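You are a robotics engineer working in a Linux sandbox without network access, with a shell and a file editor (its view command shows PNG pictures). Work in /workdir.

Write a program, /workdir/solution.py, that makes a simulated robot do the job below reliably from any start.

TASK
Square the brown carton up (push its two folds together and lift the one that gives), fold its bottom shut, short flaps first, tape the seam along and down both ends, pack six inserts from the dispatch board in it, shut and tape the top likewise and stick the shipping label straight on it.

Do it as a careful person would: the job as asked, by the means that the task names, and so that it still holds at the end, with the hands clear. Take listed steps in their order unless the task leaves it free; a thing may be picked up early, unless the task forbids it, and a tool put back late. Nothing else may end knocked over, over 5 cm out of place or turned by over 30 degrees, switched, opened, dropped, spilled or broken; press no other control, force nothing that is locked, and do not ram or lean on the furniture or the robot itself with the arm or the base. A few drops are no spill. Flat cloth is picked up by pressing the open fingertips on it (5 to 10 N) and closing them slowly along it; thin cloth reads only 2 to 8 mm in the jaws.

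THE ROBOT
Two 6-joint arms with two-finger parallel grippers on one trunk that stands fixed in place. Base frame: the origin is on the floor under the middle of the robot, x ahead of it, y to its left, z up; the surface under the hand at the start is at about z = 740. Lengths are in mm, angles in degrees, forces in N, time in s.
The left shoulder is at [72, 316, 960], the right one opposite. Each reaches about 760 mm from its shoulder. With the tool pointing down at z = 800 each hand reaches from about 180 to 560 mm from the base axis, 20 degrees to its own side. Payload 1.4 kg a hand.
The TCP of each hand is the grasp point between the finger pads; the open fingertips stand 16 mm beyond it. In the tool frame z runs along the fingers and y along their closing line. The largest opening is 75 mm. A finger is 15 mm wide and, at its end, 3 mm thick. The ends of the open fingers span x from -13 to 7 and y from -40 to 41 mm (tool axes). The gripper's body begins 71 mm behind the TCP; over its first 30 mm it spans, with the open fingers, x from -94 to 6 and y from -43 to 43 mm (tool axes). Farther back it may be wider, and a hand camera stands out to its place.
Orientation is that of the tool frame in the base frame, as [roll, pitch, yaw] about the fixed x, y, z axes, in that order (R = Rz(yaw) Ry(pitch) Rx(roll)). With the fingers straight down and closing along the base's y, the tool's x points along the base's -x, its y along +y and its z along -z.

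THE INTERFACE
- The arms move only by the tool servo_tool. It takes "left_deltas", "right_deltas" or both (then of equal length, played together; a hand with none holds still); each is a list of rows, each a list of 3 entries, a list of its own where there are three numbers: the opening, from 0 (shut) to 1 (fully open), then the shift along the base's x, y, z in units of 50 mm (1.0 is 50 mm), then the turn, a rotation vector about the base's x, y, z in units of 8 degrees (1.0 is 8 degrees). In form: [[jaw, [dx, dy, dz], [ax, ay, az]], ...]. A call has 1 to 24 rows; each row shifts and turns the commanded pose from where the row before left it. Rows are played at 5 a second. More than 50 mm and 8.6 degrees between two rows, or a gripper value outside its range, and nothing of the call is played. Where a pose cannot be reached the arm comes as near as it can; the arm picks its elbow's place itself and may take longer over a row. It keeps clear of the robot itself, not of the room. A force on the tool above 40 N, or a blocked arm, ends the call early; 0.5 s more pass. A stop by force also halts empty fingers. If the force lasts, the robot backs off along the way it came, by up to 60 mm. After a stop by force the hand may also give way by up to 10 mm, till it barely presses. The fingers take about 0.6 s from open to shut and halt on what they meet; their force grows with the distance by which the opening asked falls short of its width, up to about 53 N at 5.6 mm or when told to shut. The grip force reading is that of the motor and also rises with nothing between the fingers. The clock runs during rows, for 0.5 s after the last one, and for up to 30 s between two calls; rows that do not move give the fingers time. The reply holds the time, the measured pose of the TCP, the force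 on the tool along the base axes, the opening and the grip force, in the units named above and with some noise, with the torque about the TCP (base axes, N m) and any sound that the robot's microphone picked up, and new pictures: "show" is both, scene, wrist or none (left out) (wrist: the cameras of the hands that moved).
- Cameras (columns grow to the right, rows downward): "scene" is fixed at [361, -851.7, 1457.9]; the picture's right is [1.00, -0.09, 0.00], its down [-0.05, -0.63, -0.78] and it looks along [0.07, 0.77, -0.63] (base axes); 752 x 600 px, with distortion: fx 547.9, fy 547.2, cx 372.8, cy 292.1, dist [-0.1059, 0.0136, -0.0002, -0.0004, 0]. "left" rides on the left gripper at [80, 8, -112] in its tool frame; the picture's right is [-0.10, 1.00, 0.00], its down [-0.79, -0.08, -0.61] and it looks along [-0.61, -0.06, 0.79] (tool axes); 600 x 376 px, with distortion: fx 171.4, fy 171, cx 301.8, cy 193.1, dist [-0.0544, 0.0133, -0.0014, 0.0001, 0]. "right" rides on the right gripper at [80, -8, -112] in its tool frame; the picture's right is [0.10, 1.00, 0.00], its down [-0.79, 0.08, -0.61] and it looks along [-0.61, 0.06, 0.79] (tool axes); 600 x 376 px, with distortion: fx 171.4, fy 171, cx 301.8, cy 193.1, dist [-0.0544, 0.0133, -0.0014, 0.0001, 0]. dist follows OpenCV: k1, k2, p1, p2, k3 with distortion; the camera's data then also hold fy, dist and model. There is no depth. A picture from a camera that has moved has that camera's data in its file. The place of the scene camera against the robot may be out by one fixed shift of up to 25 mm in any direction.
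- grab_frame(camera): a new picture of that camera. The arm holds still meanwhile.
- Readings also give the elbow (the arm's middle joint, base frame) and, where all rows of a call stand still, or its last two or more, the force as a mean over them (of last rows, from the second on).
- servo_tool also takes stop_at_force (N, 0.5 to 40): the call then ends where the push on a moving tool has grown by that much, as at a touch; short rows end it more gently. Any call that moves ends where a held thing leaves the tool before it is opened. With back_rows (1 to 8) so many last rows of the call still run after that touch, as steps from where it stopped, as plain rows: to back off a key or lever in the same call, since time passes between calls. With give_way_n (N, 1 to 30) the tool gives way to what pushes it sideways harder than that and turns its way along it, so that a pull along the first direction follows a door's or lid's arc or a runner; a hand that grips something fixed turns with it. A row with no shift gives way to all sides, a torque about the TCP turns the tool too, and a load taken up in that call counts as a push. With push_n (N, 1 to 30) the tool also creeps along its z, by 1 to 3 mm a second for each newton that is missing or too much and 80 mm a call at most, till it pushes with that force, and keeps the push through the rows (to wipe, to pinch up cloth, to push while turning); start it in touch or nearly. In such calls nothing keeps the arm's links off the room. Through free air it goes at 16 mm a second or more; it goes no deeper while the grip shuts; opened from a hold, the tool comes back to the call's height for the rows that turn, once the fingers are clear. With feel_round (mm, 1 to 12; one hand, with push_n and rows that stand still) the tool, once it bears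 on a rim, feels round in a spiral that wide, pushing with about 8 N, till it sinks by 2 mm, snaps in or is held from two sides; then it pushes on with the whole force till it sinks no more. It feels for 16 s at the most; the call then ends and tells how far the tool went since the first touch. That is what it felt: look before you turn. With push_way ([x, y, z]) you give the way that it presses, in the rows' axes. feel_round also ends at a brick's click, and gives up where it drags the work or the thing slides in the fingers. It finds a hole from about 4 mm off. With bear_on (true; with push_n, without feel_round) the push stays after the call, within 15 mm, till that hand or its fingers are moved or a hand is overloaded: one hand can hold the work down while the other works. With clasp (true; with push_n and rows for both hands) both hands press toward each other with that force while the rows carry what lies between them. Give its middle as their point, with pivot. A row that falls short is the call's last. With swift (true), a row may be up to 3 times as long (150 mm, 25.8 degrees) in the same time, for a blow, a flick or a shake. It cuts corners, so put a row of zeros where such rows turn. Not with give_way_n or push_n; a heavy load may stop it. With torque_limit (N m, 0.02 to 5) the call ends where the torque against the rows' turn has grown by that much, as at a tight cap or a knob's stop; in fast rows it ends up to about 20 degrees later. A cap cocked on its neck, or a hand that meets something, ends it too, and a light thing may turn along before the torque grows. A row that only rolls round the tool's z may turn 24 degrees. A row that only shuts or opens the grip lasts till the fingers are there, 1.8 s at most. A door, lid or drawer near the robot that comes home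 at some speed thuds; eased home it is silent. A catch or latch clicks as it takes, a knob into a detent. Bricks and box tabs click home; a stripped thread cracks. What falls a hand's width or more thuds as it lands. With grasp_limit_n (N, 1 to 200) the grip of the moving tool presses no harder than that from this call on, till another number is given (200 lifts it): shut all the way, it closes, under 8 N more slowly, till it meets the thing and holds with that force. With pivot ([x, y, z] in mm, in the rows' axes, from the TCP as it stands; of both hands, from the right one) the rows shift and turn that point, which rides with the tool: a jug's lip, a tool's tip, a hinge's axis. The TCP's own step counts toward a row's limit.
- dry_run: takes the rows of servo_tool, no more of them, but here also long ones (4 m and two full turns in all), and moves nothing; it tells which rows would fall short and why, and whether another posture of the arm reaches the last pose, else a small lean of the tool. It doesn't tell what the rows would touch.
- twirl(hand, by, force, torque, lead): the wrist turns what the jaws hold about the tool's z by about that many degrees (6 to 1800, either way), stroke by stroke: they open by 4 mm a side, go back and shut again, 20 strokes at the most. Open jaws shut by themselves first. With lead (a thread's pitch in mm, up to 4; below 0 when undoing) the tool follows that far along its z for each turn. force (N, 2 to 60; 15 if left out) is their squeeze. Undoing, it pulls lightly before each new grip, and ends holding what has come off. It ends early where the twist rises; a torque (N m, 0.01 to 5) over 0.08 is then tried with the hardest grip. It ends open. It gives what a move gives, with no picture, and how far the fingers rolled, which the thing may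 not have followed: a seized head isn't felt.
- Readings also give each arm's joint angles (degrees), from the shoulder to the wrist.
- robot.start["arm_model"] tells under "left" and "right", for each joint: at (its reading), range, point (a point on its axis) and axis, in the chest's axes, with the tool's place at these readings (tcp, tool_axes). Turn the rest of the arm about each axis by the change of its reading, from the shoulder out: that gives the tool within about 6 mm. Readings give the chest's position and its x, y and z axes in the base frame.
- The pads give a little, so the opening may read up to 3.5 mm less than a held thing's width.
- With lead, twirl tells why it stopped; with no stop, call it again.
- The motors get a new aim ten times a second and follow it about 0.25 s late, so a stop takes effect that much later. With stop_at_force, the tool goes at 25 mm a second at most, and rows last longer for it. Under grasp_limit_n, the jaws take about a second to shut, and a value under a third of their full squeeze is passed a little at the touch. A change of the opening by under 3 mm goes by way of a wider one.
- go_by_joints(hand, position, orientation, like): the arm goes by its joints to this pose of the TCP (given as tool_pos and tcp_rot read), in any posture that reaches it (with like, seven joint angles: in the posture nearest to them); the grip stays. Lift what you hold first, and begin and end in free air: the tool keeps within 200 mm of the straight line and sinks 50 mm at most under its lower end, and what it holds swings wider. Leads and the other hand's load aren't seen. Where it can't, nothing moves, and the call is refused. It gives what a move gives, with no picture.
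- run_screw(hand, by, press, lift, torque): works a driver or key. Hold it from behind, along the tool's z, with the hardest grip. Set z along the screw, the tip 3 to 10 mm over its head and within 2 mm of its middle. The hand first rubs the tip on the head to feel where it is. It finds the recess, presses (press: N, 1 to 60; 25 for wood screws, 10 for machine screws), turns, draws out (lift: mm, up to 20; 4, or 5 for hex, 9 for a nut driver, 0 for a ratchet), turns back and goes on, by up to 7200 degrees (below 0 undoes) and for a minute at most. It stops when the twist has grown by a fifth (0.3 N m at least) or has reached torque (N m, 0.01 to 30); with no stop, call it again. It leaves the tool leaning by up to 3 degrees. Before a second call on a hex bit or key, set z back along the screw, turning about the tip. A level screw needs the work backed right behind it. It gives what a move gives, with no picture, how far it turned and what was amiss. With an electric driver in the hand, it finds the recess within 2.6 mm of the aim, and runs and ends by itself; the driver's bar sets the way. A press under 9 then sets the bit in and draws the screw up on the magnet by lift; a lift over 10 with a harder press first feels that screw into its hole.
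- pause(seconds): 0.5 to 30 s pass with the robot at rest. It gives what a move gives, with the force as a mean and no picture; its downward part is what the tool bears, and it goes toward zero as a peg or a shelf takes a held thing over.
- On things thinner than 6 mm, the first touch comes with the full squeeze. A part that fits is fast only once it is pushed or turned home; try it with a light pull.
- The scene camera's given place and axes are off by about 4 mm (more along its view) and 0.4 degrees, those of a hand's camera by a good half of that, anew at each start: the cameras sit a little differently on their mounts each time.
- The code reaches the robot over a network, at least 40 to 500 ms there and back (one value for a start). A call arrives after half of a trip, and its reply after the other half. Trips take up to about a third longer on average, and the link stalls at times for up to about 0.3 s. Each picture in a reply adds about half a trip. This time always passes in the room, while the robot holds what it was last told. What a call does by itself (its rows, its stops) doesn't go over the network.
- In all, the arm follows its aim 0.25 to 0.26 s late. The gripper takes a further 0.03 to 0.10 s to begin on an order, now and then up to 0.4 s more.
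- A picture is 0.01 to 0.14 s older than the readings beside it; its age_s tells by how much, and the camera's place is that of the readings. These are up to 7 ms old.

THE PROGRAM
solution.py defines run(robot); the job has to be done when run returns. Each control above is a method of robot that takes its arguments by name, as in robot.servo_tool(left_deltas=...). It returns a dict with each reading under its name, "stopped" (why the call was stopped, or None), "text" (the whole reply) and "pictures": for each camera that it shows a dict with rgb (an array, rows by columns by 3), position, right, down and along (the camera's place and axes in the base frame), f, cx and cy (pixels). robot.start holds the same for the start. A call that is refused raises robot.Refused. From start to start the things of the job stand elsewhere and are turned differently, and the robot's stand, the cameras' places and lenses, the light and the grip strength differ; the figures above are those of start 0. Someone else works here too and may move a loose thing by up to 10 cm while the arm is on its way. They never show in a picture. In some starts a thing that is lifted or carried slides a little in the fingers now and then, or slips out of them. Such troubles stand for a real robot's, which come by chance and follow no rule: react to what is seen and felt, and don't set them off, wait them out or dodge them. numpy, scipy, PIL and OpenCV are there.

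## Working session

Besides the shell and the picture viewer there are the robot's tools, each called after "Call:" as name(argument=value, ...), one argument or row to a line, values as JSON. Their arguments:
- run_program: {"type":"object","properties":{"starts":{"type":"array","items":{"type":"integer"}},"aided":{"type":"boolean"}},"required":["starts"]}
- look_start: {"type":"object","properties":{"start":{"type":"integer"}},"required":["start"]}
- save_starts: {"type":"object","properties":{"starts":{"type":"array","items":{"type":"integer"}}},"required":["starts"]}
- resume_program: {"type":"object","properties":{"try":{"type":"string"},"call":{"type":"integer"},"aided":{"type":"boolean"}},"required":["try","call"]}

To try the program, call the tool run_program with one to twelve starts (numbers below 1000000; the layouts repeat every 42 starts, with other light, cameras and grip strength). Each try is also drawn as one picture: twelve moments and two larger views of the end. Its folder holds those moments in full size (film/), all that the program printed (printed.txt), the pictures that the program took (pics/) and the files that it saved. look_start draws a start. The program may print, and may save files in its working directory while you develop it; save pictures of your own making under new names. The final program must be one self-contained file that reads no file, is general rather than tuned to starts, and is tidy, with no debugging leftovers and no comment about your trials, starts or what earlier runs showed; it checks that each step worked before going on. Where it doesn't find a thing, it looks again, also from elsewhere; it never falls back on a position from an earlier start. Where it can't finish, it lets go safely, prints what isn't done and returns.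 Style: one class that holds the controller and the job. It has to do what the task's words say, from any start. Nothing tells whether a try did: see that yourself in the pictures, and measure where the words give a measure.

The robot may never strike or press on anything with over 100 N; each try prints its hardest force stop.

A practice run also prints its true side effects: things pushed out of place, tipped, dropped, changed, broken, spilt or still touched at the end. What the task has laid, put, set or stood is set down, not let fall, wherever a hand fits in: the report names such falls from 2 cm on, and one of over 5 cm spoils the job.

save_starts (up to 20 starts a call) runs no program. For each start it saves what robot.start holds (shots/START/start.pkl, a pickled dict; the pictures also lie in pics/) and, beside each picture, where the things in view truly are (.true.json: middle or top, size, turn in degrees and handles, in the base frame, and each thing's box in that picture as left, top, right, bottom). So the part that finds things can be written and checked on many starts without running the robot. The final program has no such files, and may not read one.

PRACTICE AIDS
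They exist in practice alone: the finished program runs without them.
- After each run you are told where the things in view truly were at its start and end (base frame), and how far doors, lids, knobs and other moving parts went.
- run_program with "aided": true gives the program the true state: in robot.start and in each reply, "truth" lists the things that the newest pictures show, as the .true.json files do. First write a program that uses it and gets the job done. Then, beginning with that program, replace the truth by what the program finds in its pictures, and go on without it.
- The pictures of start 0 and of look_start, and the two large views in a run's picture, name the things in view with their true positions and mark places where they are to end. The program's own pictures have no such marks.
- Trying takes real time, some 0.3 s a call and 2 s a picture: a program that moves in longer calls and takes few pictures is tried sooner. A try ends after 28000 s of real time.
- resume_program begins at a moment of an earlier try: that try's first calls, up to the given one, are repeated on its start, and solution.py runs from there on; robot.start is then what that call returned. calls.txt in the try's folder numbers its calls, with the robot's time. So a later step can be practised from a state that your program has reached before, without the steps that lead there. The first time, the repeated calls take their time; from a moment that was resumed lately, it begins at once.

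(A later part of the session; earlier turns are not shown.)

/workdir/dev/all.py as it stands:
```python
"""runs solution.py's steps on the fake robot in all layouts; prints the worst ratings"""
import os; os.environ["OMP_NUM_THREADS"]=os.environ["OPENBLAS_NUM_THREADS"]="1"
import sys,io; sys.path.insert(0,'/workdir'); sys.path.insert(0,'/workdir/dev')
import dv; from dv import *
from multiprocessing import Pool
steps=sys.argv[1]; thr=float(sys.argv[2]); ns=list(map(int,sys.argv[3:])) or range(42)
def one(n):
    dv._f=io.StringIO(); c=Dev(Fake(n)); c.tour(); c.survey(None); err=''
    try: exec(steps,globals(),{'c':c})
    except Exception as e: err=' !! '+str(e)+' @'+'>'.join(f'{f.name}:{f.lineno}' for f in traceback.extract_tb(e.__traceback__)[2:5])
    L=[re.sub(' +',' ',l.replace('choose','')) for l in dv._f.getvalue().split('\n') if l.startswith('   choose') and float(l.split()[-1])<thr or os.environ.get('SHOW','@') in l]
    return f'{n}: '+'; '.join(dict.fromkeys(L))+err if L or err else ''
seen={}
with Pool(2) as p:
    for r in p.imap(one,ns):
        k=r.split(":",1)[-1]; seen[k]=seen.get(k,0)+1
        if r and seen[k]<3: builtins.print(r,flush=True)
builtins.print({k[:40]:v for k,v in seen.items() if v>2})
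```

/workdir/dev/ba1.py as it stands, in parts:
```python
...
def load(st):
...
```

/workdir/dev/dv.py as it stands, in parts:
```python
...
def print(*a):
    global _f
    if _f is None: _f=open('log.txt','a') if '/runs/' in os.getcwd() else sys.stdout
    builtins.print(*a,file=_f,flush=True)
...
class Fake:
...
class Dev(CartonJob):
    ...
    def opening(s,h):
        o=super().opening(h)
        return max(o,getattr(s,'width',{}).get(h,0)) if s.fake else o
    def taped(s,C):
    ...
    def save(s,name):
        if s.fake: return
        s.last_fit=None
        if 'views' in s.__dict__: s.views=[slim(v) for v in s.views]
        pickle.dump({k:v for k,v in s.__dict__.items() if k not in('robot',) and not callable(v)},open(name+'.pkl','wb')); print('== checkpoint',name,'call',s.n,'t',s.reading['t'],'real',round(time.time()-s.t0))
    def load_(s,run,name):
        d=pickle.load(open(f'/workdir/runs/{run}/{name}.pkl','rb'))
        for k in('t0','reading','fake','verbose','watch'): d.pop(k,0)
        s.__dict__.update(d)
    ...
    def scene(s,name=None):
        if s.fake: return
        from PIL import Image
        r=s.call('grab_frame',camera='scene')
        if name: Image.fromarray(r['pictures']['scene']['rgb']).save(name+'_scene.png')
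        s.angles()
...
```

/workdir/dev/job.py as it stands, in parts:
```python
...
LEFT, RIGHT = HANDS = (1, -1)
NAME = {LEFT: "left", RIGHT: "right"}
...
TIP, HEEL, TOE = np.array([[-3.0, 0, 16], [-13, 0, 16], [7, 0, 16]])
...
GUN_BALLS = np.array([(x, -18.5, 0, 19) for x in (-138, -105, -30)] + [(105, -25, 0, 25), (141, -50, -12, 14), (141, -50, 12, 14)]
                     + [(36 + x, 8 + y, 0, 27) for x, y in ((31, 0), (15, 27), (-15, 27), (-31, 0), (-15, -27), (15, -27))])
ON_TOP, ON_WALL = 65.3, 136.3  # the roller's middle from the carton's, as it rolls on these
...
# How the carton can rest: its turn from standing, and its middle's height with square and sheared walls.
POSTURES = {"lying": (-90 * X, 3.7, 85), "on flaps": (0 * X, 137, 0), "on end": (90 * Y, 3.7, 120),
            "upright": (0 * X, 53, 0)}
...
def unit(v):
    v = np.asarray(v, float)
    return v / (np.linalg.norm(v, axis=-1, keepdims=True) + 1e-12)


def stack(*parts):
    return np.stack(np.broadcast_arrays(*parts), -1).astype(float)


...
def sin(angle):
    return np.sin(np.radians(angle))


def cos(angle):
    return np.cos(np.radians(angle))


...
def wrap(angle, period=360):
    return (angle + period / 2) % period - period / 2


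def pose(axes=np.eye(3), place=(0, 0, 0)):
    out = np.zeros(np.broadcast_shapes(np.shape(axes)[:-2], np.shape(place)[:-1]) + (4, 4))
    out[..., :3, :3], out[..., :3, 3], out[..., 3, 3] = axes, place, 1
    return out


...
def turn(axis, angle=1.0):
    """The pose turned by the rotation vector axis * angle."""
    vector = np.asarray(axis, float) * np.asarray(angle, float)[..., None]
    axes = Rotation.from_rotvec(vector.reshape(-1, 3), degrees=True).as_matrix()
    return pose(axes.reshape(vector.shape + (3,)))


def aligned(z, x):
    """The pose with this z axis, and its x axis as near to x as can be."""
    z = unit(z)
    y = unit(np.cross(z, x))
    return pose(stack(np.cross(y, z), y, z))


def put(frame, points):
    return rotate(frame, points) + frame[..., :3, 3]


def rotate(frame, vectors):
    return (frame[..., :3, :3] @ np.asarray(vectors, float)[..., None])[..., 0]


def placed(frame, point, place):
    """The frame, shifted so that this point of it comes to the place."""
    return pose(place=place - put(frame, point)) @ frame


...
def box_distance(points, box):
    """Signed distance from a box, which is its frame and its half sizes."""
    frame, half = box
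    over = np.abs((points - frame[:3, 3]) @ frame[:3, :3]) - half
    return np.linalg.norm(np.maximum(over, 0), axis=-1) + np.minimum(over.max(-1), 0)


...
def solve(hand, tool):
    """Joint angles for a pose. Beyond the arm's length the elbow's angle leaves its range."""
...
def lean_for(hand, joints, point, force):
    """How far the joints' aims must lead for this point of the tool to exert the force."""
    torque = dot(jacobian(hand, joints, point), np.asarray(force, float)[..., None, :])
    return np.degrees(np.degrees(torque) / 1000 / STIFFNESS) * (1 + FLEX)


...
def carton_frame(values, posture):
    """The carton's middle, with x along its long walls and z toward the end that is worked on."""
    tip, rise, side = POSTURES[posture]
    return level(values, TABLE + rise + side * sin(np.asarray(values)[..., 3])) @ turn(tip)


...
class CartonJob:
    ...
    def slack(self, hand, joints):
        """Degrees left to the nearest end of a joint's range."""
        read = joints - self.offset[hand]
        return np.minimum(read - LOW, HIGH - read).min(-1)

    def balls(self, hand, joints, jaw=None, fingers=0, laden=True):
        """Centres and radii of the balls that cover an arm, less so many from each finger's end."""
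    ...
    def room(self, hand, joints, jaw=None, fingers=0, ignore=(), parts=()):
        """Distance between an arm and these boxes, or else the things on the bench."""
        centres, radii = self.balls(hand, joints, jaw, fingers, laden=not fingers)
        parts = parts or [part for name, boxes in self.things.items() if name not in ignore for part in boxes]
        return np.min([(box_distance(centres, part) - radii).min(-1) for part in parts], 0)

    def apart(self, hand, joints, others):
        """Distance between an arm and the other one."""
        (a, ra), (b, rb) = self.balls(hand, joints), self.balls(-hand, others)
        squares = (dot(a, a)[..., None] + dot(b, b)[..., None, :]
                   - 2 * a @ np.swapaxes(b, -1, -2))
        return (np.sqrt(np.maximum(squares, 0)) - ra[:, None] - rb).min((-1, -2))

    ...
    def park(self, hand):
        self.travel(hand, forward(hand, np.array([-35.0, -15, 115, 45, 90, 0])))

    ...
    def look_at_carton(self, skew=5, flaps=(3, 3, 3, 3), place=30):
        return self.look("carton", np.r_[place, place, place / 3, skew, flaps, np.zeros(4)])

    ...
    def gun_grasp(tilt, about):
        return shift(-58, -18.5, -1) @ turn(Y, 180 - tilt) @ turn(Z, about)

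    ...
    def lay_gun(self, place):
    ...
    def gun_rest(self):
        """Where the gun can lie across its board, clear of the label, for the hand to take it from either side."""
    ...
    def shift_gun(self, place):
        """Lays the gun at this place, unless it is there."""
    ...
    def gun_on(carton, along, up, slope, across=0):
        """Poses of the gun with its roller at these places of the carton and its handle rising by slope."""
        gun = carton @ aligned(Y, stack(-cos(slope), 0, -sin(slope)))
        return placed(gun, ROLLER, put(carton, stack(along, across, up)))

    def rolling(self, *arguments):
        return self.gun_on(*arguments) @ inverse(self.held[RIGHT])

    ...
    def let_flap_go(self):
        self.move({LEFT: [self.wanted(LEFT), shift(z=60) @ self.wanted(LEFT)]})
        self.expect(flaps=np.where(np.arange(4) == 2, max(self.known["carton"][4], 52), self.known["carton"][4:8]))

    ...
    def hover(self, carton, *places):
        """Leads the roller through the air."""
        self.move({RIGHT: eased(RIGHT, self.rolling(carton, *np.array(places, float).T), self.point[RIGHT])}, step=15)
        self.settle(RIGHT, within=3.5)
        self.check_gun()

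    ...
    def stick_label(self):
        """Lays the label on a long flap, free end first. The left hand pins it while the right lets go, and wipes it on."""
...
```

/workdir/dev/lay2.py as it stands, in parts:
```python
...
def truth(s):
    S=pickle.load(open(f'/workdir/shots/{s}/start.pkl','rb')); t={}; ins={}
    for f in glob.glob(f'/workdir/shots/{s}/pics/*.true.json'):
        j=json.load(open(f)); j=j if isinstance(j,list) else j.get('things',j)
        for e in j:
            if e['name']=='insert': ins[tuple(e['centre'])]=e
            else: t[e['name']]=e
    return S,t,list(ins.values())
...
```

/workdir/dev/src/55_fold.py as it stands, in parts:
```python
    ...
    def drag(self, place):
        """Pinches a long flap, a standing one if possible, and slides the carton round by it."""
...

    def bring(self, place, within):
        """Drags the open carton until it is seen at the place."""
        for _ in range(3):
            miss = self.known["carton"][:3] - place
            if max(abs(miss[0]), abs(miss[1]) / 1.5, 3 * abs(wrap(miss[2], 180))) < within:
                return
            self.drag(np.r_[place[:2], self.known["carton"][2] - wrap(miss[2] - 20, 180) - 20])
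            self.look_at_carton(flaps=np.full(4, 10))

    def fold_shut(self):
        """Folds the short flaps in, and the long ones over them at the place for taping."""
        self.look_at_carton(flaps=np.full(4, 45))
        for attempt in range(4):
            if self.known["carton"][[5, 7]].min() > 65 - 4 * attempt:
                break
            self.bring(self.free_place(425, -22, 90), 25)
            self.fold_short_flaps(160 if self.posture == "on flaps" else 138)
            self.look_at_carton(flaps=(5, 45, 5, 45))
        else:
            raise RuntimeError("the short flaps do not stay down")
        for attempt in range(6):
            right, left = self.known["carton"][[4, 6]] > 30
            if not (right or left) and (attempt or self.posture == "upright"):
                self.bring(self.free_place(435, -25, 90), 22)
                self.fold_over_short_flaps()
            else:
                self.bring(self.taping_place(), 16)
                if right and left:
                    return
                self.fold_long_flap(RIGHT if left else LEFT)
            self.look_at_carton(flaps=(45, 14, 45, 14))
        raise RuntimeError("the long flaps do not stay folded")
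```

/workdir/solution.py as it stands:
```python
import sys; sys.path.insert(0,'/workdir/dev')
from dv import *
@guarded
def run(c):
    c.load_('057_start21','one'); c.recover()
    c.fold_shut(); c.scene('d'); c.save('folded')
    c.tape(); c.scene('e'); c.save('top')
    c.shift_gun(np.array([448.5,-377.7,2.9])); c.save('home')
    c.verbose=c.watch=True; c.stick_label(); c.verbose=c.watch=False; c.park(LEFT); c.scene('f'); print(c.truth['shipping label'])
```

View /tmp/m.png

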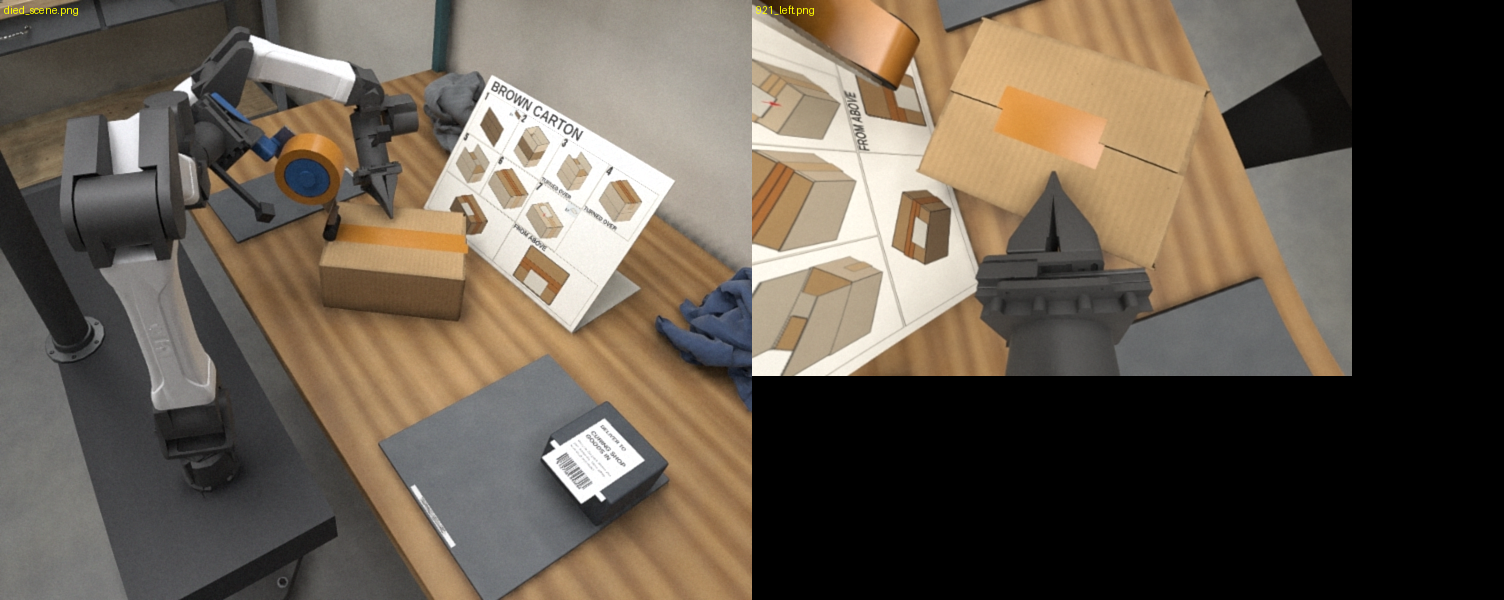

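```bash
cd /workdir; cat > /tmp/s2.py <<'E'
import sys; sys.path.insert(0,'/workdir/dev')
from dv import *
c=Dev(Fake(21)); c.load_('058_start21','died')
def near(jr,jl):
    (a,ra),(b,rb)=c.balls(RIGHT,jr,laden=False),c.balls(LEFT,jl); D=np.linalg.norm(a[:,None]-b,axis=-1)-ra[:,None]-rb; i,j=np.unravel_index(D.argmin(),D.shape); return round(D.min()),i-len(a),j-len(b),a[i].round(),b[j].round()
C=carton_frame(c.known['carton'],'upright'); jl=c.goal[LEFT]; print(jl, c.known['carton'])
jl2=jl+lean_for(LEFT,jl,TIP,-13*Z)
for p,f in (((85,ON_TOP,50),-9*Z),((110,ON_TOP,46),-9*Z),((146,ON_TOP,42),0*Z),((146,34,40),0*Z),((136,10,40),-6*X),((166,110,50),0*Z)):
    jr=solve(RIGHT,c.rolling(C,*p)); jr2=jr+lean_for(RIGHT,jr,c.point[RIGHT],rotate(C,f))+lean_for(RIGHT,jr,c.load[RIGHT][1],3.5*Z)
    print(p,near(jr,jl),near(jr2,jl2)[0])
print('bottom'); c.load_('045_start21','bottom'); print(c.known['carton'])
E
python3 /tmp/s2.py; python3 dev/all.py "
c.posture='upright'
for k in INSERTS: del c.things[k]
c.note('carton',np.r_[c.free_place(435,-25,90),90,0,88,44,88,90,90,90,90]); c.fold_shut()" 2.5 0
```

```text
[16.2 60.6 59.  58.4 48.4 95.7] [480.5 -27.1 142.6  93.1  90.   90.   90.   90.   90.   90.   90.   90. ]
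(85, 65.3, 50) (74, np.int64(-44), np.int64(-6), array([ 332.,  105., 1040.]), array([ 347.,  216., 1076.])) 92
(110, 65.3, 46) (64, np.int64(-33), np.int64(-6), array([ 304.,  127., 1033.]), array([ 347.,  216., 1076.])) 83
(146, 65.3, 42) (53, np.int64(-33), np.int64(-7), array([ 266.,  156., 1024.]), array([ 300.,  230., 1089.])) 31
(146, 34, 40) (61, np.int64(-38), np.int64(-8), array([ 211.,  147., 1008.]), array([ 234.,  249., 1051.])) 45
(136, 10, 40) (69, np.int64(-25), np.int64(-8), array([ 191.,  141., 1017.]), array([ 234.,  249., 1051.])) 69
(166, 110, 50) (31, np.int64(-44), np.int64(-7), array([ 268.,  154., 1085.]), array([ 300.,  230., 1089.])) 41
bottom
[459.  -38.5 158.6  87.1  90.3  89.9  87.1  89.6   0.    0.    0.    0. ]
0:  tape the carton [475. -30. 145.] 1.04;  drag 1 [ 0. 35. 38. 180.] 1.06;  hold the flap [60. 42. 25.] -3.51 !! there is no reach or room to hold the flap @fold_shut:1300>fold_long_flap:1217>hold_flap:1442
{}
```

```bash
cd /workdir; cat > /tmp/s2.py <<'E'
import sys; sys.path.insert(0,'/workdir/dev')
from dv import *
c=Dev(Fake(21)); c.load_('058_start21','died')
C=carton_frame(c.known['carton'],'upright'); jl=c.goal[LEFT]
jl2=jl+lean_for(LEFT,jl,TIP,-13*Z)
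P=np.array([(-110,ON_TOP,76),(-55,ON_TOP,68),(0,ON_TOP,61),(55,ON_TOP,53),(85,ON_TOP,50),(110,ON_TOP,46),(146,ON_TOP,42),(146,34,40),(136,10,40),(151,20,42),(166,110,50)]); F=np.array([-9*Z]*6+[0*Z,0*Z,-6*X,0*Z,0*Z])
def gun(C):
    jr=solve(RIGHT,c.rolling(C,*P.T)); return jr,jr+lean_for(RIGHT,jr,c.point[RIGHT],rotate(C,F))+lean_for(RIGHT,jr,c.load[RIGHT][1],3.5*Z)
jr,jr2=gun(C); print(c.apart(RIGHT,jr,jl).round(),c.apart(RIGHT,jr2,jl2).round())
for posture,places in (('upright',itertools.product((445,460,475,490),(-90,-60,-30,0),(135,145,155,165))),('on flaps',itertools.product((415,430,445),(-60,-30,0),(145,155,165)))):
  out=[]
  for place in places:
    C=carton_frame(np.r_[place,90],posture); jr,jr2=gun(C)
    along,up,slope=np.transpose([(-160, 75, 85), (-155, 10, 92), (-150, 55, 90), (-50, 110, 66), (115, 75, 45),(150, 10, 40), (160, 110, 50)])
    guns=c.gun_on(C,along,up,slope); J=solve(RIGHT,guns@c.gun_grasp(10,180)); sl=c.slack(RIGHT,J).min(); rm=c.room(RIGHT,J,parts=c.things['robot']).min()
    O=np.array(list(itertools.product((-40,-15,10,35,60,85),(38,46,55),(-25,-12,0,12,25,38)))); a,s,ab=O.T
    T=placed(C@turn(Z,ab)@aligned(stack(0,cos(s),-sin(s)),Z),HEEL,put(C,stack(a,-51,53))); L=solve(LEFT,T); L2=L+lean_for(LEFT,L,TIP,-13*Z)
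    ap=c.apart(RIGHT,jr,L[:,None]).min(-1); ap2=c.apart(RIGHT,jr2,L2[:,None]).min(-1); sL=c.slack(LEFT,L)
    sc=np.min([ap,ap2,2*sL],0); i=sc.argmax(); out.append((min(sc[i],2*sl,rm),place,O[i],ap[i],ap2[i],sL[i],sl,rm))
  out.sort(key=lambda r:-r[0])
  for r in out[:9]: print(posture,round(r[0]),r[1],r[2],np.round(r[3:]))
E
python3 /tmp/s2.py
```

```text
[92. 37. 17. 24. 43. 30. 18. 16. 29. 19. 30.] [87. 47. 39. 41. 50. 40. 31. 15. 37. 14. 36.]
upright 22 (475, -90, 135) [35 38 25] [22. 28. 25. 30. 48.]
upright 22 (445, -90, 135) [35 38 25] [22. 26. 24. 30. 29.]
upright 22 (460, -90, 135) [35 38 25] [22. 25. 25. 30. 39.]
upright 22 (460, 0, 145) [35 38 25] [22. 26. 25. 31. 23.]
upright 22 (460, -30, 145) [35 38 25] [22. 42. 19. 28. 23.]
upright 22 (475, -60, 145) [35 38 25] [22. 55. 14. 26. 32.]
upright 22 (490, -30, 145) [35 38 25] [22. 35. 20. 28. 44.]
upright 22 (460, -60, 145) [35 38 25] [22. 54. 13. 26. 23.]
upright 22 (475, -30, 145) [35 38 25] [22. 38. 20. 28. 32.]
on flaps 22 (415, -30, 145) [35 38 25] [22. 46. 17. 36. 61.]
on flaps 22 (445, -30, 145) [35 38 25] [22. 49. 18. 35. 72.]
on flaps 22 (415, 0, 145) [35 38 25] [22. 34. 23. 39. 61.]
on flaps 22 (430, -60, 145) [35 38 25] [22. 50. 11. 32. 66.]
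on flaps 22 (430, 0, 145) [35 38 25] [22. 33. 24. 39. 66.]
on flaps 22 (445, 0, 145) [35 38 25] [22. 33. 25. 39. 72.]
on flaps 22 (430, -30, 145) [35 38 25] [22. 48. 17. 36. 66.]
on flaps 22 (445, -60, 145) [35 38 25] [22. 51. 12. 32. 72.]
on flaps 21 (415, -60, 145) [35 38 12] [21. 51. 24. 32. 61.]
```

```bash
cd /workdir; SHOW=look python3 dev/all.py "
c.posture='upright'
for k in INSERTS: del c.things[k]
c.note('carton',np.r_[c.free_place(435,-25,90),90,0,88,44,88,90,90,90,90])
try: c.fold_shut()
except RuntimeError: 
    C=carton_frame(c.known['carton'],'upright'); J=solve(LEFT,placed(C@turn(Z,25)@aligned(stack(0,cos(46),-sin(46)),Z),HEEL,put(C,stack(10,-51,53))))
    print('look',J,c.slack(LEFT,J),{k:c.room(LEFT,J,0,parts=v).round() for k,v in c.things.items()},c.jaw)
    gun = solve(RIGHT, c.gun_on(C, np.linspace(-110, 110, 9), ON_TOP, np.linspace(76, 46, 9))@ c.gun_grasp(10, 180)); print('look',c.apart(RIGHT,gun,J),gun[4])
" 2.5 0; grep -n "def gun_on" -A5 dev/job.py; grep -n "gun = solve" -A2 dev/job.py
```

```text
0:  look carton [435. -25. 90. 90. 0. 88. 44. 88. 90. 90. 90. 90.] 0.6;  tape the carton [475. -30. 145.] 1.04;  drag 1 [ 0. 35. 38. 180.] 1.06;  hold the flap [60. 42. 25.] -3.51; look [ 24.2 84.8 -26.6 113.7 58.3 39.8] -47.552930519172946 {'table': np.float64(188.0), 'robot': np.float64(28.0), 'leaflet': np.float64(220.0), 'taping board': np.float64(351.0), 'gun': np.float64(326.0), 'label': np.float64(472.0), 'feeder': np.float64(447.0), 'dispatch board': np.float64(190.0), 'table edge': np.float64(195.0), 'carton': np.float64(46.0)} {1: 0.0, -1: 0.0}; look [ 98. 54.4 11.2 -28.6 -18.4 -27.9 -35.1 -40.7 -32.7] [ 59.9 23.5 95.6 -9.2 153.4 -11.5]
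{}
1404:    def gun_on(carton, along, up, slope, across=0):
1405-        """Poses of the gun with its roller at these places of the carton and its handle rising by slope."""
1406-        gun = carton @ aligned(Y, stack(-cos(slope), 0, -sin(slope)))
1407-        return placed(gun, ROLLER, put(carton, stack(along, across, up)))
1408-
1409-    def rolling(self, *arguments):
1435:            gun = solve(RIGHT, self.gun_on(carton, np.linspace(-110, 110, 9), ON_TOP, np.linspace(76, 46, 9))
1436-                        @ self.gun_grasp(10, 180))
1437-
```

```bash
cd /workdir; python3 - <<'E'
p='dev/dv.py'; s=open(p).read()
s=s.replace("getattr(s,'width',{}).get(h,0))","getattr(s,'width',{}).get(h,2))")
open(p,'w').write(s)
p='dev/src/55_fold.py'; s=open(p).read()
a=s.index('    def bring('); b=s.index('    def fold_shut(')
s=s[:a]+'''    def bring(self, place, within):
        """Drags the open carton until it is seen at the place."""
        for attempt in range(5):
            miss = self.known["carton"][:3] - place
            if max(abs(miss[0]), abs(miss[1]) / 1.5, 3 * abs(wrap(miss[2], 180))) < within + 4 * max(attempt - 1, 0):
                return
            self.drag(np.r_[place[:2], self.known["carton"][2] - wrap(miss[2] - 20, 180) - 20])
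            self.look_at_carton(flaps=np.full(4, 10))
        raise RuntimeError("the carton does not come to its place")

'''+s[b:]
open(p,'w').write(s)
E
bash dev/build
cat > solution.py <<'E'
import sys; sys.path.insert(0,'/workdir/dev')
from dv import *
@guarded
def run(c):
    c.load_('058_start21','died')
    if not c.fake:
      out=[]; rng=np.random.default_rng(1)
      for i in range(36):
        h=RIGHT if i%3 else LEFT; d=unit(rng.normal(size=3)+np.array([0,-h*0.9,0.3]))*7; r=rng.normal(size=3)*0.6
        t=c.robot.dry_run(**{NAME[h]+'_deltas':24*[[c.jaw[h],(d/50).tolist(),(r/8).tolist()]]})['text']
        m=re.search(r'row (\d+): the arm would meet the other',t)
        if i<2: print(t[-500:])
        if not m: continue
        k=int(m[1]); M=c.command[h].copy()
        for _ in range(k): M=pose(place=d)@placed(turn(r)@M,np.zeros(3),M[:3,3])
        J={g:solve(g,c.command[g]) for g in HANDS}; J[h]=solve(h,M); o=[]
        for laden in (False,True):
            (a,ra),(b,rb)=c.balls(RIGHT,J[RIGHT],laden=laden),c.balls(LEFT,J[LEFT]); D=np.linalg.norm(a[:,None]-b,axis=-1)-ra[:,None]-rb; i_,j=np.unravel_index(D.argmin(),D.shape); o+=[round(D.min()),int(i_),int(j)]
        print('probe',h,k,o)
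    c.hover(carton_frame(c.known['carton'],'upright'),(100,ON_TOP+20,50),(40,ON_TOP+70,60))
    c.let_flap_go(); c.park(LEFT); c.lay_gun(c.gun_rest())
    c.shift_gun(np.array([448.5,-377.7,2.9])); c.save('home')
    c.verbose=c.watch=True; c.stick_label(); c.verbose=c.watch=False; c.park(LEFT); c.scene('f'); print(c.truth['shipping label'])
E
bash dev/fake 21 | grep -v "in hand"| cut -c1-200 | tail -3
python3 dev/all.py "
c.posture='upright'
for k in INSERTS: del c.things[k]
c.note('carton',np.r_[c.free_place(435,-25,90),90,0,88,44,88,90,90,90,90]); c.fold_shut(); c.expect(flaps=np.full(4,90)); c.stick_label()" 0.5
```

```text
[929] track:464 t=86 | l p[422.6 -33.1 848.6] e[0. 0. 0.] F[ 0.  0. -6.] o2 q[43. 48. 63. 54. 91.  5.]
[930] stick_label:1687 t=88 | l p[422.6 -33.1 898.6] e[0. 0. 0.] F[0. 0. 0.] o2 q[43. 47. 52. 65. 91.  5.]
{'name': 'shipping label', 'centre': [496.0, -529.0, 823.0], 'size': [76.0, 114.0, 0.0], 'yaw': -91.0, 'tilt': 0, 'foot_top_z': [822.0, 824.0]}
2:  take and lay the label [-52. 38. 1. 40. 52.] 0.32
15:  take and lay the label [-42. 45. 1. 40. 45.] 0.33
18:  take and lay the label [-52. 38. 1. 40. 45.] 0.34
24:  take and lay the label [-52. 38. 1. 40. 45.] 0.34
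31:  take and lay the label [-42. 45. 1. 40. 45.] 0.46
{'': 37}
```

Call:
resume_program(
  try="058_start21",
  call=875,
  aided=true,
)

```text
start 21: the program ran to its end; ended at 1901 s after 119 calls; force stops 0; side effects: none; picture: runs/059_start21/film.png
truly, at the start (base frame, mm): insert middle [332.0, 259.0, 765.0], turned 91.0 degrees; brown carton inside top [428.0, 14.0, 828.0], turned -116.0 degrees; insert middle [532.0, 349.0, 765.0], turned 90.0 degrees; insert middle [433.0, 263.0, 765.0], turned 92.0 degrees; insert middle [535.0, 267.0, 765.0], turned 93.0 degrees; insert middle [328.0, 341.0, 765.0], turned 93.0 degrees; insert middle [430.0, 345.0, 765.0], turned 94.0 degrees; shipping label middle [495.0, -529.0, 823.0], turned -91.0 degrees; brown carton back bottom flap middle [308.0, -117.0, 752.0], turned to 0.0 degrees (shut 90.0, open 0.0); brown carton front bottom flap middle [383.0, 36.0, 742.0], turned to 0.0 degrees (shut 90.0, open 0.0); brown carton right bottom flap middle [296.0, -150.0, 745.0], turned to -0.0 degrees (shut 90.0, open 0.0); brown carton left bottom flap middle [402.0, 65.0, 749.0], turned to 0.0 degrees (shut 90.0, open 0.0); brown carton back wall middle [393.0, -158.0, 752.0], turned to 178.0 degrees (shut 90.0, open 0.0); dispatch board middle [436.0, 304.0, 744.0], turned 92.0 degrees; brown carton right wall middle [377.0, -190.0, 745.0], turned to 2.0 degrees (shut 90.0, open 0.0); brown carton left wall middle [483.0, 26.0, 749.0], turned to 2.0 degrees (shut 90.0, open 0.0)
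truly, at the end (base frame, mm): brown carton middle [565.0, 9.0, 792.0], turned -36.0 degrees; shipping label middle [491.0, -103.0, 845.0], turned 56.0 degrees; blue tape gun middle [454.0, -395.0, 777.0], turned 3.0 degrees; taping board middle [455.0, -463.0, 744.0], turned -90.0 degrees; label feeder middle [526.0, -532.0, 785.0], turned -90.0 degrees; dispatch board middle [436.0, 304.0, 744.0], turned 92.0 degrees; brown carton back wall middle [469.0, -136.0, 792.0], turned to 92.1 degrees (shut 90.0, open 0.0)
truly, parts that move: brown carton back bottom flap turns from 90 (shut) to 0 (open) degrees: 0 at the start, 0 to 90 on the way, 90 at the end; brown carton front bottom flap turns from 90 (shut) to 0 (open) degrees: 0 at the start, 0 to 90 on the way, 90 at the end; brown carton right bottom flap turns from 90 (shut) to 0 (open) degrees: -0 at the start, -0 to -0 on the way, -0 at the end; brown carton left bottom flap turns from 90 (shut) to 0 (open) degrees: 0 at the start, 0 to 89.7 on the way, 89.7 at the end; brown carton back wall turns from 90 (shut) to 0 (open) degrees: 178 at the start, 92.1 to 178 on the way, 92.1 at the end; brown carton right wall turns from 90 (shut) to 0 (open) degrees: 2 at the start, 2 to 87.9 on the way, 87.8 at the end; brown carton left wall turns from 90 (shut) to 0 (open) degrees: 2 at the start, 2 to 87.9 on the way, 87.8 at the end; brown carton left top flap turns from 90 (shut) to 0 (open) degrees: 88.7 at the start, 88.7 to 90 on the way, 89.8 at the end
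```

```bash
cd /workdir; J=0 bash dev/lg 170 | grep -v "^ *true" | cut -c1-170; cd runs/059_start21; ls *.png | tr '\n' ' '
```

```text
# 059_start21
left hand would fall short: row 12, 13, 14, 15, 16, 18, 19, 20, 21, 22, 23, 24 (row 12: the arm can't take that pose from this posture; short by 8.0 mm and 1.0 degrees; n
right hand would fall short: row 9, 10, 11, 12, 13, 14, 15, 16, 17, 18, 19, 20, 21, 22, 23, 24 (row 9: the arm would meet the other arm; short by 7.0 mm and 0.0 degrees; 
probe -1 9 [2, 0, 37, -12, 36, 37]
probe -1 20 [-3, 11, 36, -14, 36, 36]
probe 1 12 [16, 11, 38, -17, 35, 37]
probe -1 6 [13, 11, 38, -20, 35, 37]
probe 1 11 [20, 11, 38, 6, 36, 37]
probe -1 10 [12, 8, 36, -19, 35, 37]
probe -1 11 [17, 19, 37, -15, 35, 37]
probe -1 8 [31, 0, 38, 15, 36, 37]
probe -1 8 [16, 13, 38, -26, 35, 37]
probe -1 7 [16, 0, 38, -3, 35, 37]
probe 1 8 [37, 0, 37, 34, 36, 37]
probe -1 15 [1, 8, 36, -21, 35, 36]
probe 1 20 [10, 0, 40, -20, 39, 26]
probe -1 9 [8, 13, 37, -18, 35, 37]
probe 1 5 [31, 0, 37, 26, 36, 37]
probe -1 11 [7, 11, 37, 1, 36, 37]
probe -1 16 [4, 11, 36, -15, 36, 36]
probe 1 4 [36, 0, 37, 35, 36, 37]
probe 1 12 [5, 11, 38, -7, 36, 37]
probe -1 8 [16, 0, 39, -11, 35, 38]
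 [876] ! ['heard: snap']
 in hand [-5.5 -0.1 -2.5] 0.56 [-7.3 -0 8.9]
 in hand [0.6 -1.9 -0.7] 0.63 [0.1 0 0.4]
 choose take the tape gun [20 0] 1.06
 look gun [351.5 -439.8 -89.2] 0.59
 look gun [444.6 -381.8 4.4] 0.46
== checkpoint home call 905 t 1800.6 real 171
 look carton [480.7 -31 141.2 92.9 90 90 90 90 90 90 90 90] 0.45
 choose take and lay the label [-42 38 1 40 45] 1.03
 look label [493.3 -516.1 -89.1] 0.69
[914] take_label:1632 t=1822 | r p[426.2 -517.6 844.6] e[0 0.4 -3.6] o41
[919] take_label:1634 t=1830 | r p[453.6 -517.8 823.7] e[-1.4 1.1 -0.7] o41
[922] take_label:1636 t=1836 | r p[419.2 -516.2 913.5] e[-1.9 -1.1 -0.5] o0
 pale 0.93 0.27
 glance carton [479.4 -33.2 141.9 92.9 90 90 90 90 90 90 90 90] 0.35
[929] stick_label:1674 t=1855 | r p[484.8 -87.9 863.7] e[1.6 -1.6 -5.7] o0
 choose wipe the label [75 0] 1.03
[933] stick_label:1682 t=1864 | l p[427.3 -40.8 844.1] e[19.3 -17.5 4.5] o0
[936] stick_label:1684 t=1870 | r p[523.3 -116.8 933.6] e[-1.5 -0.4 -5.7] o15
[939] track:464 t=1876 | l p[426.5 -38.9 844.3] e[43.1 -37.4 6.2] o0
[941] track:464 t=1879 | l p[486.1 -94.7 846.7] e[3.2 3 3.9] o0
[943] track:464 t=1881 | l p[501.5 -108 846] e[0.3 6.6 6.3] o0
[945] track:464 t=1883 | l p[508 -113.3 849.2] e[-6.1 11.9 3.1] o0
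[947] track:464 t=1885 | l p[501.5 -103.5 847.2] e[-16.1 14.9 3.4] o0
[949] track:464 t=1887 | l p[482.4 -86.6 848.5] e[-20.6 16.5 2] o0
[951] track:464 t=1890 | l p[454.5 -63 844.6] e[-15.8 10.9 4] o0
[953] track:464 t=1892 | l p[428.1 -40 844.8] e[-6.8 1.4 3.8] o0
[955] stick_label:1687 t=1895 | l p[424 -39 903.1] e[-2.6 0.4 -4.5] o0
{'name': 'shipping label', 'centre': [491.0, -103.0, 845.0], 'size': [76.0, 114.0, 0.0], 'yaw': 56.0, 'tilt': 0, 'foot_top_z': [845.0, 845.0]}
f_scene.png film.png w0914_scene.png w0919_scene.png w0922_scene.png w0929_scene.png w0933_scene.png w0936_scene.png w0939_scene.png w0941_scene.png w0943_scene.png w0945_scene.png w0947_scene.png w0949_scene.png w0951_scene.png w0953_scene.png w0955_scene.png 
```

```bash
cd /workdir/runs/059_start21; python3 ../../dev/mont.py 2 2 260,150,560,370 w0929_scene.png w0933_scene.png w0936_scene.png f_scene.png 2>&1 | tail -2; cat ../../dev/mont.py | head -20
```

```text
import sys
from PIL import Image, ImageDraw
def mont(files,cols=2,scale=1.0,out='/tmp/m.png',crop=None):
    ims=[Image.open(f).convert('RGB') for f in files]
    if crop: ims=[i.crop(crop) for i in ims]
    ims=[i.resize((int(i.width*scale),int(i.height*scale)),Image.LANCZOS) for i in ims]
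    w=max(i.width for i in ims); h=max(i.height for i in ims)
    W=Image.new('RGB',(w*cols,h*((len(ims)+cols-1)//cols)))
    for k,(i,f) in enumerate(zip(ims,files)):
        ImageDraw.Draw(i).text((4,4),f.split('/')[-1],fill=(255,255,0)); W.paste(i,((k%cols)*w,(k//cols)*h))
    W.save(out)
if __name__=='__main__':
    a=sys.argv[1:]; crop=None
    if ',' in a[2]: crop=tuple(map(int,a.pop(2).split(',')))
    mont(a[2:],int(a[0]),float(a[1]),crop=crop)
```

View /tmp/m.png

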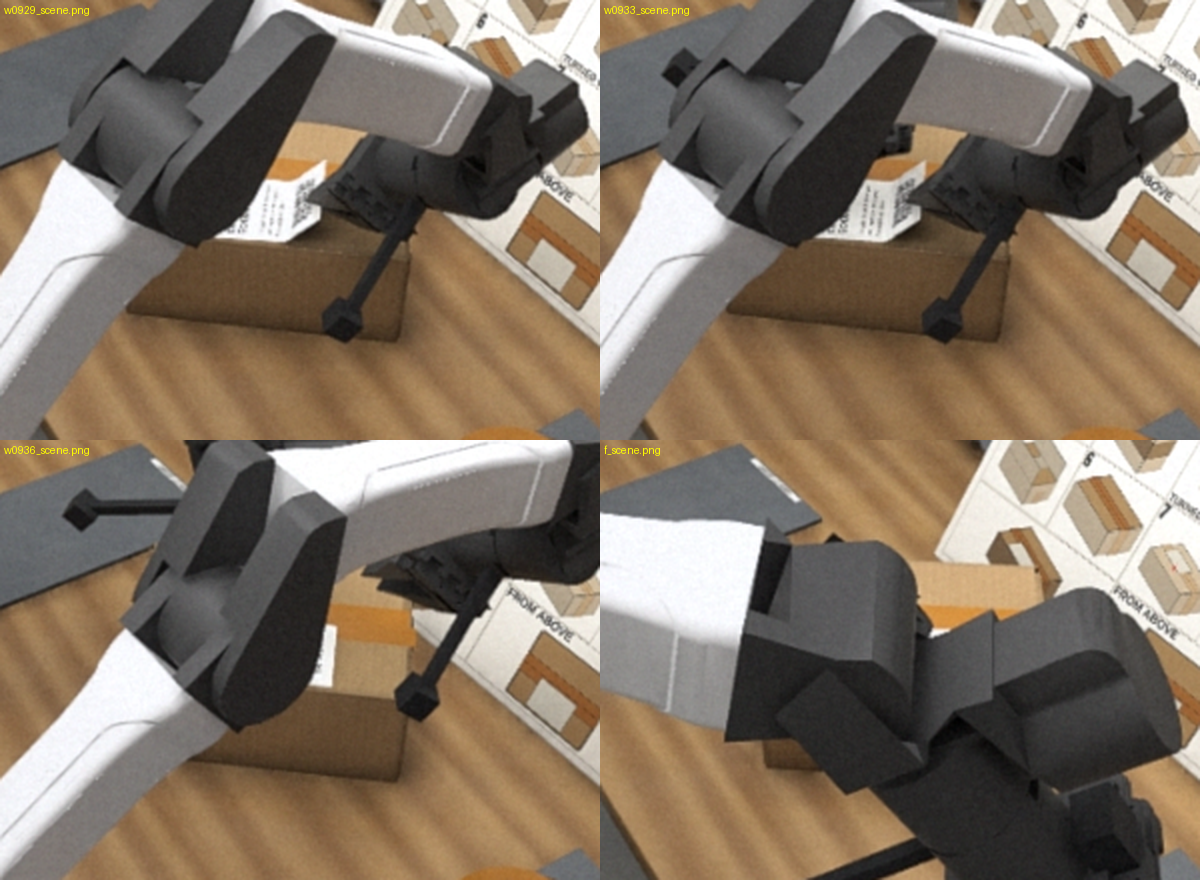

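```bash
cd /workdir; cat > /tmp/s2.py <<'E'
import sys; sys.path.insert(0,'/workdir/dev')
from dv import *
c=Dev(Fake(21)); c.load_('058_start21','died')
P=np.array([(-110,ON_TOP,76),(-55,ON_TOP,68),(0,ON_TOP,61),(55,ON_TOP,53),(85,ON_TOP,50),(110,ON_TOP,46),(146,ON_TOP,42),(146,34,40),(136,10,40),(151,20,42),(166,90,45)]); F=np.array([-9*Z+4*X]*6+[0*Z,0*Z,-6*X,0*Z,0*Z])
def gun(C):
    jr=solve(RIGHT,c.rolling(C,*P.T)); return jr,jr+lean_for(RIGHT,jr,c.point[RIGHT],rotate(C,F))+lean_for(RIGHT,jr,c.load[RIGHT][1],3.5*Z)
def bare(jr,jl):
    (a,ra),(b,rb)=c.balls(RIGHT,jr,laden=False),c.balls(LEFT,jl); b,rb=b[...,35:,:],rb[35:]
    return (np.linalg.norm(a[...,None,:]-b[...,None,:,:],axis=-1)-ra[:,None]-rb).min((-1,-2))
def hold(C,a,s,ab):
    T=placed(C@turn(Z,ab)@aligned(stack(0,cos(s),-sin(s)),Z),HEEL,put(C,stack(a,-51,53))); L=solve(LEFT,T); return L,L+lean_for(LEFT,L,TIP,-13*Z)
C=carton_frame(c.known['carton'],'upright'); jl=c.goal[LEFT]; print('failed',bare(gun(C)[1],jl+lean_for(LEFT,jl,TIP,-13*Z)).round(), bare(gun(C)[0],jl).round(),c.command[LEFT][:3,3],c.trim)
C=carton_frame([459,-38.5,158.6,87],'on flaps'); print('bottom',bare(gun(C)[1],hold(C,10,46,0)[1]).round())
for posture,places in (('upright',itertools.product((445,460,475,490),(-150,-120,-90,-60,-30,0,30),(125,135,145,155,165))),('on flaps',itertools.product((415,430,445),(-90,-60,-30,0),(135,145,155,165)))):
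  out=[]
  for place in places:
    C=carton_frame(np.r_[place,90],posture); jr,jr2=gun(C)
    along,up,slope=np.transpose([(-160, 75, 85), (-155, 10, 92), (-150, 55, 90), (-50, 110, 66), (115, 75, 45),(150, 10, 40), (160, 110, 50)])
    guns=c.gun_on(C,along,up,slope); J=solve(RIGHT,guns@c.gun_grasp(10,180)); sl=c.slack(RIGHT,J).min(); rm=min(c.room(RIGHT,J,parts=c.things['robot']).min(),(box_distance(put(guns[:,None],GUN_BALLS[:,:3]),c.things['robot'][0])-GUN_BALLS[:,3]).min())
    O=np.array(list(itertools.product((-15,10,35,60,85),(34,38,46),(-12,0,12,25,38)))); L,L2=hold(C,*O.T)
    ap=c.apart(RIGHT,jr,L[:,None]).min(-1); ap2=bare(jr2,L2[:,None]).min(-1); sL=c.slack(LEFT,L)
    sc=np.min([ap/12,(ap2-30)/30,sL/10],0); i=sc.argmax(); out.append((min(sc[i],sl/12,rm/15),place,O[i],ap[i],ap2[i],sL[i],sl,rm))
  out.sort(key=lambda r:-r[0])
  for r in out[:10]: print(posture,round(r[0],2),r[1],r[2],np.round(r[3:]))
E
python3 /tmp/s2.py; grep -c . runs/058_start21/calls.txt; sed -n 871,873p runs/058_start21/calls.txt | cut -c1-300; grep "hold the flap" runs/04[4-9]_start21/log.txt
```

```text
failed [171. 144. 122.  97.  81.  68.  31.  45.  69.  47.  30.] [192. 144. 118.  87.  74.  64.  53.  61.  69.  63.  35.] [511.9   5.3 857.9] {1: array([0., 0., 0., 0., 0., 0.]), -1: array([0., 0., 0., 0., 0., 0.])}
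bottom [149. 152. 154. 145. 135. 131. 125. 120. 126. 119. 137.]
upright 1.78 (475, -90, 145) [35 34 12] [21. 84. 22. 24. 32.]
upright 1.78 (490, -30, 155) [35 34 12] [ 21. 100.  26.  22.  32.]
upright 1.78 (490, 0, 155) [35 34 12] [21. 88. 31. 24. 32.]
upright 1.54 (460, -90, 145) [35 34 12] [21. 88. 28. 24. 23.]
upright 1.54 (460, -60, 145) [35 34 12] [21. 78. 25. 26. 23.]
upright 1.52 (475, -30, 155) [35 34 12] [ 21. 104.  25.  23.  23.]
upright 1.52 (475, 0, 155) [35 34 12] [21. 88. 31. 25. 23.]
upright 1.5 (475, -120, 145) [35 34 12] [21. 95. 17. 18. 32.]
upright 1.47 (475, -60, 145) [35 34 12] [21. 74. 19. 26. 32.]
upright 1.46 (460, -120, 145) [35 34 12] [ 21. 100.  25.  17.  23.]
on flaps 1.78 (415, -90, 145) [35 34 12] [21. 98. 27. 28. 61.]
on flaps 1.78 (415, -60, 145) [35 34 12] [21. 86. 24. 32. 61.]
on flaps 1.78 (430, -90, 145) [35 34 12] [21. 95. 24. 28. 66.]
on flaps 1.78 (430, -60, 145) [35 34 12] [21. 84. 20. 32. 66.]
on flaps 1.78 (430, 0, 155) [35 34 12] [21. 93. 30. 31. 65.]
on flaps 1.78 (415, -30, 155) [35 34 12] [ 21. 112.  22.  28.  61.]
on flaps 1.78 (415, 0, 155) [35 34 12] [21. 95. 29. 31. 61.]
on flaps 1.78 (430, -30, 155) [35 34 12] [ 21. 109.  23.  27.  65.]
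on flaps 1.78 (445, -90, 145) [35 34 12] [21. 90. 20. 28. 72.]
on flaps 1.78 (445, 0, 155) [35 34 12] [21. 91. 31. 31. 72.]
875
871 1713.4 s servo_tool
872 1715.0 s servo_tool
873 1716.1 s go_by_joints
runs/049_start21/log.txt:   choose hold the flap [35. 46. 12.] 1.02
```

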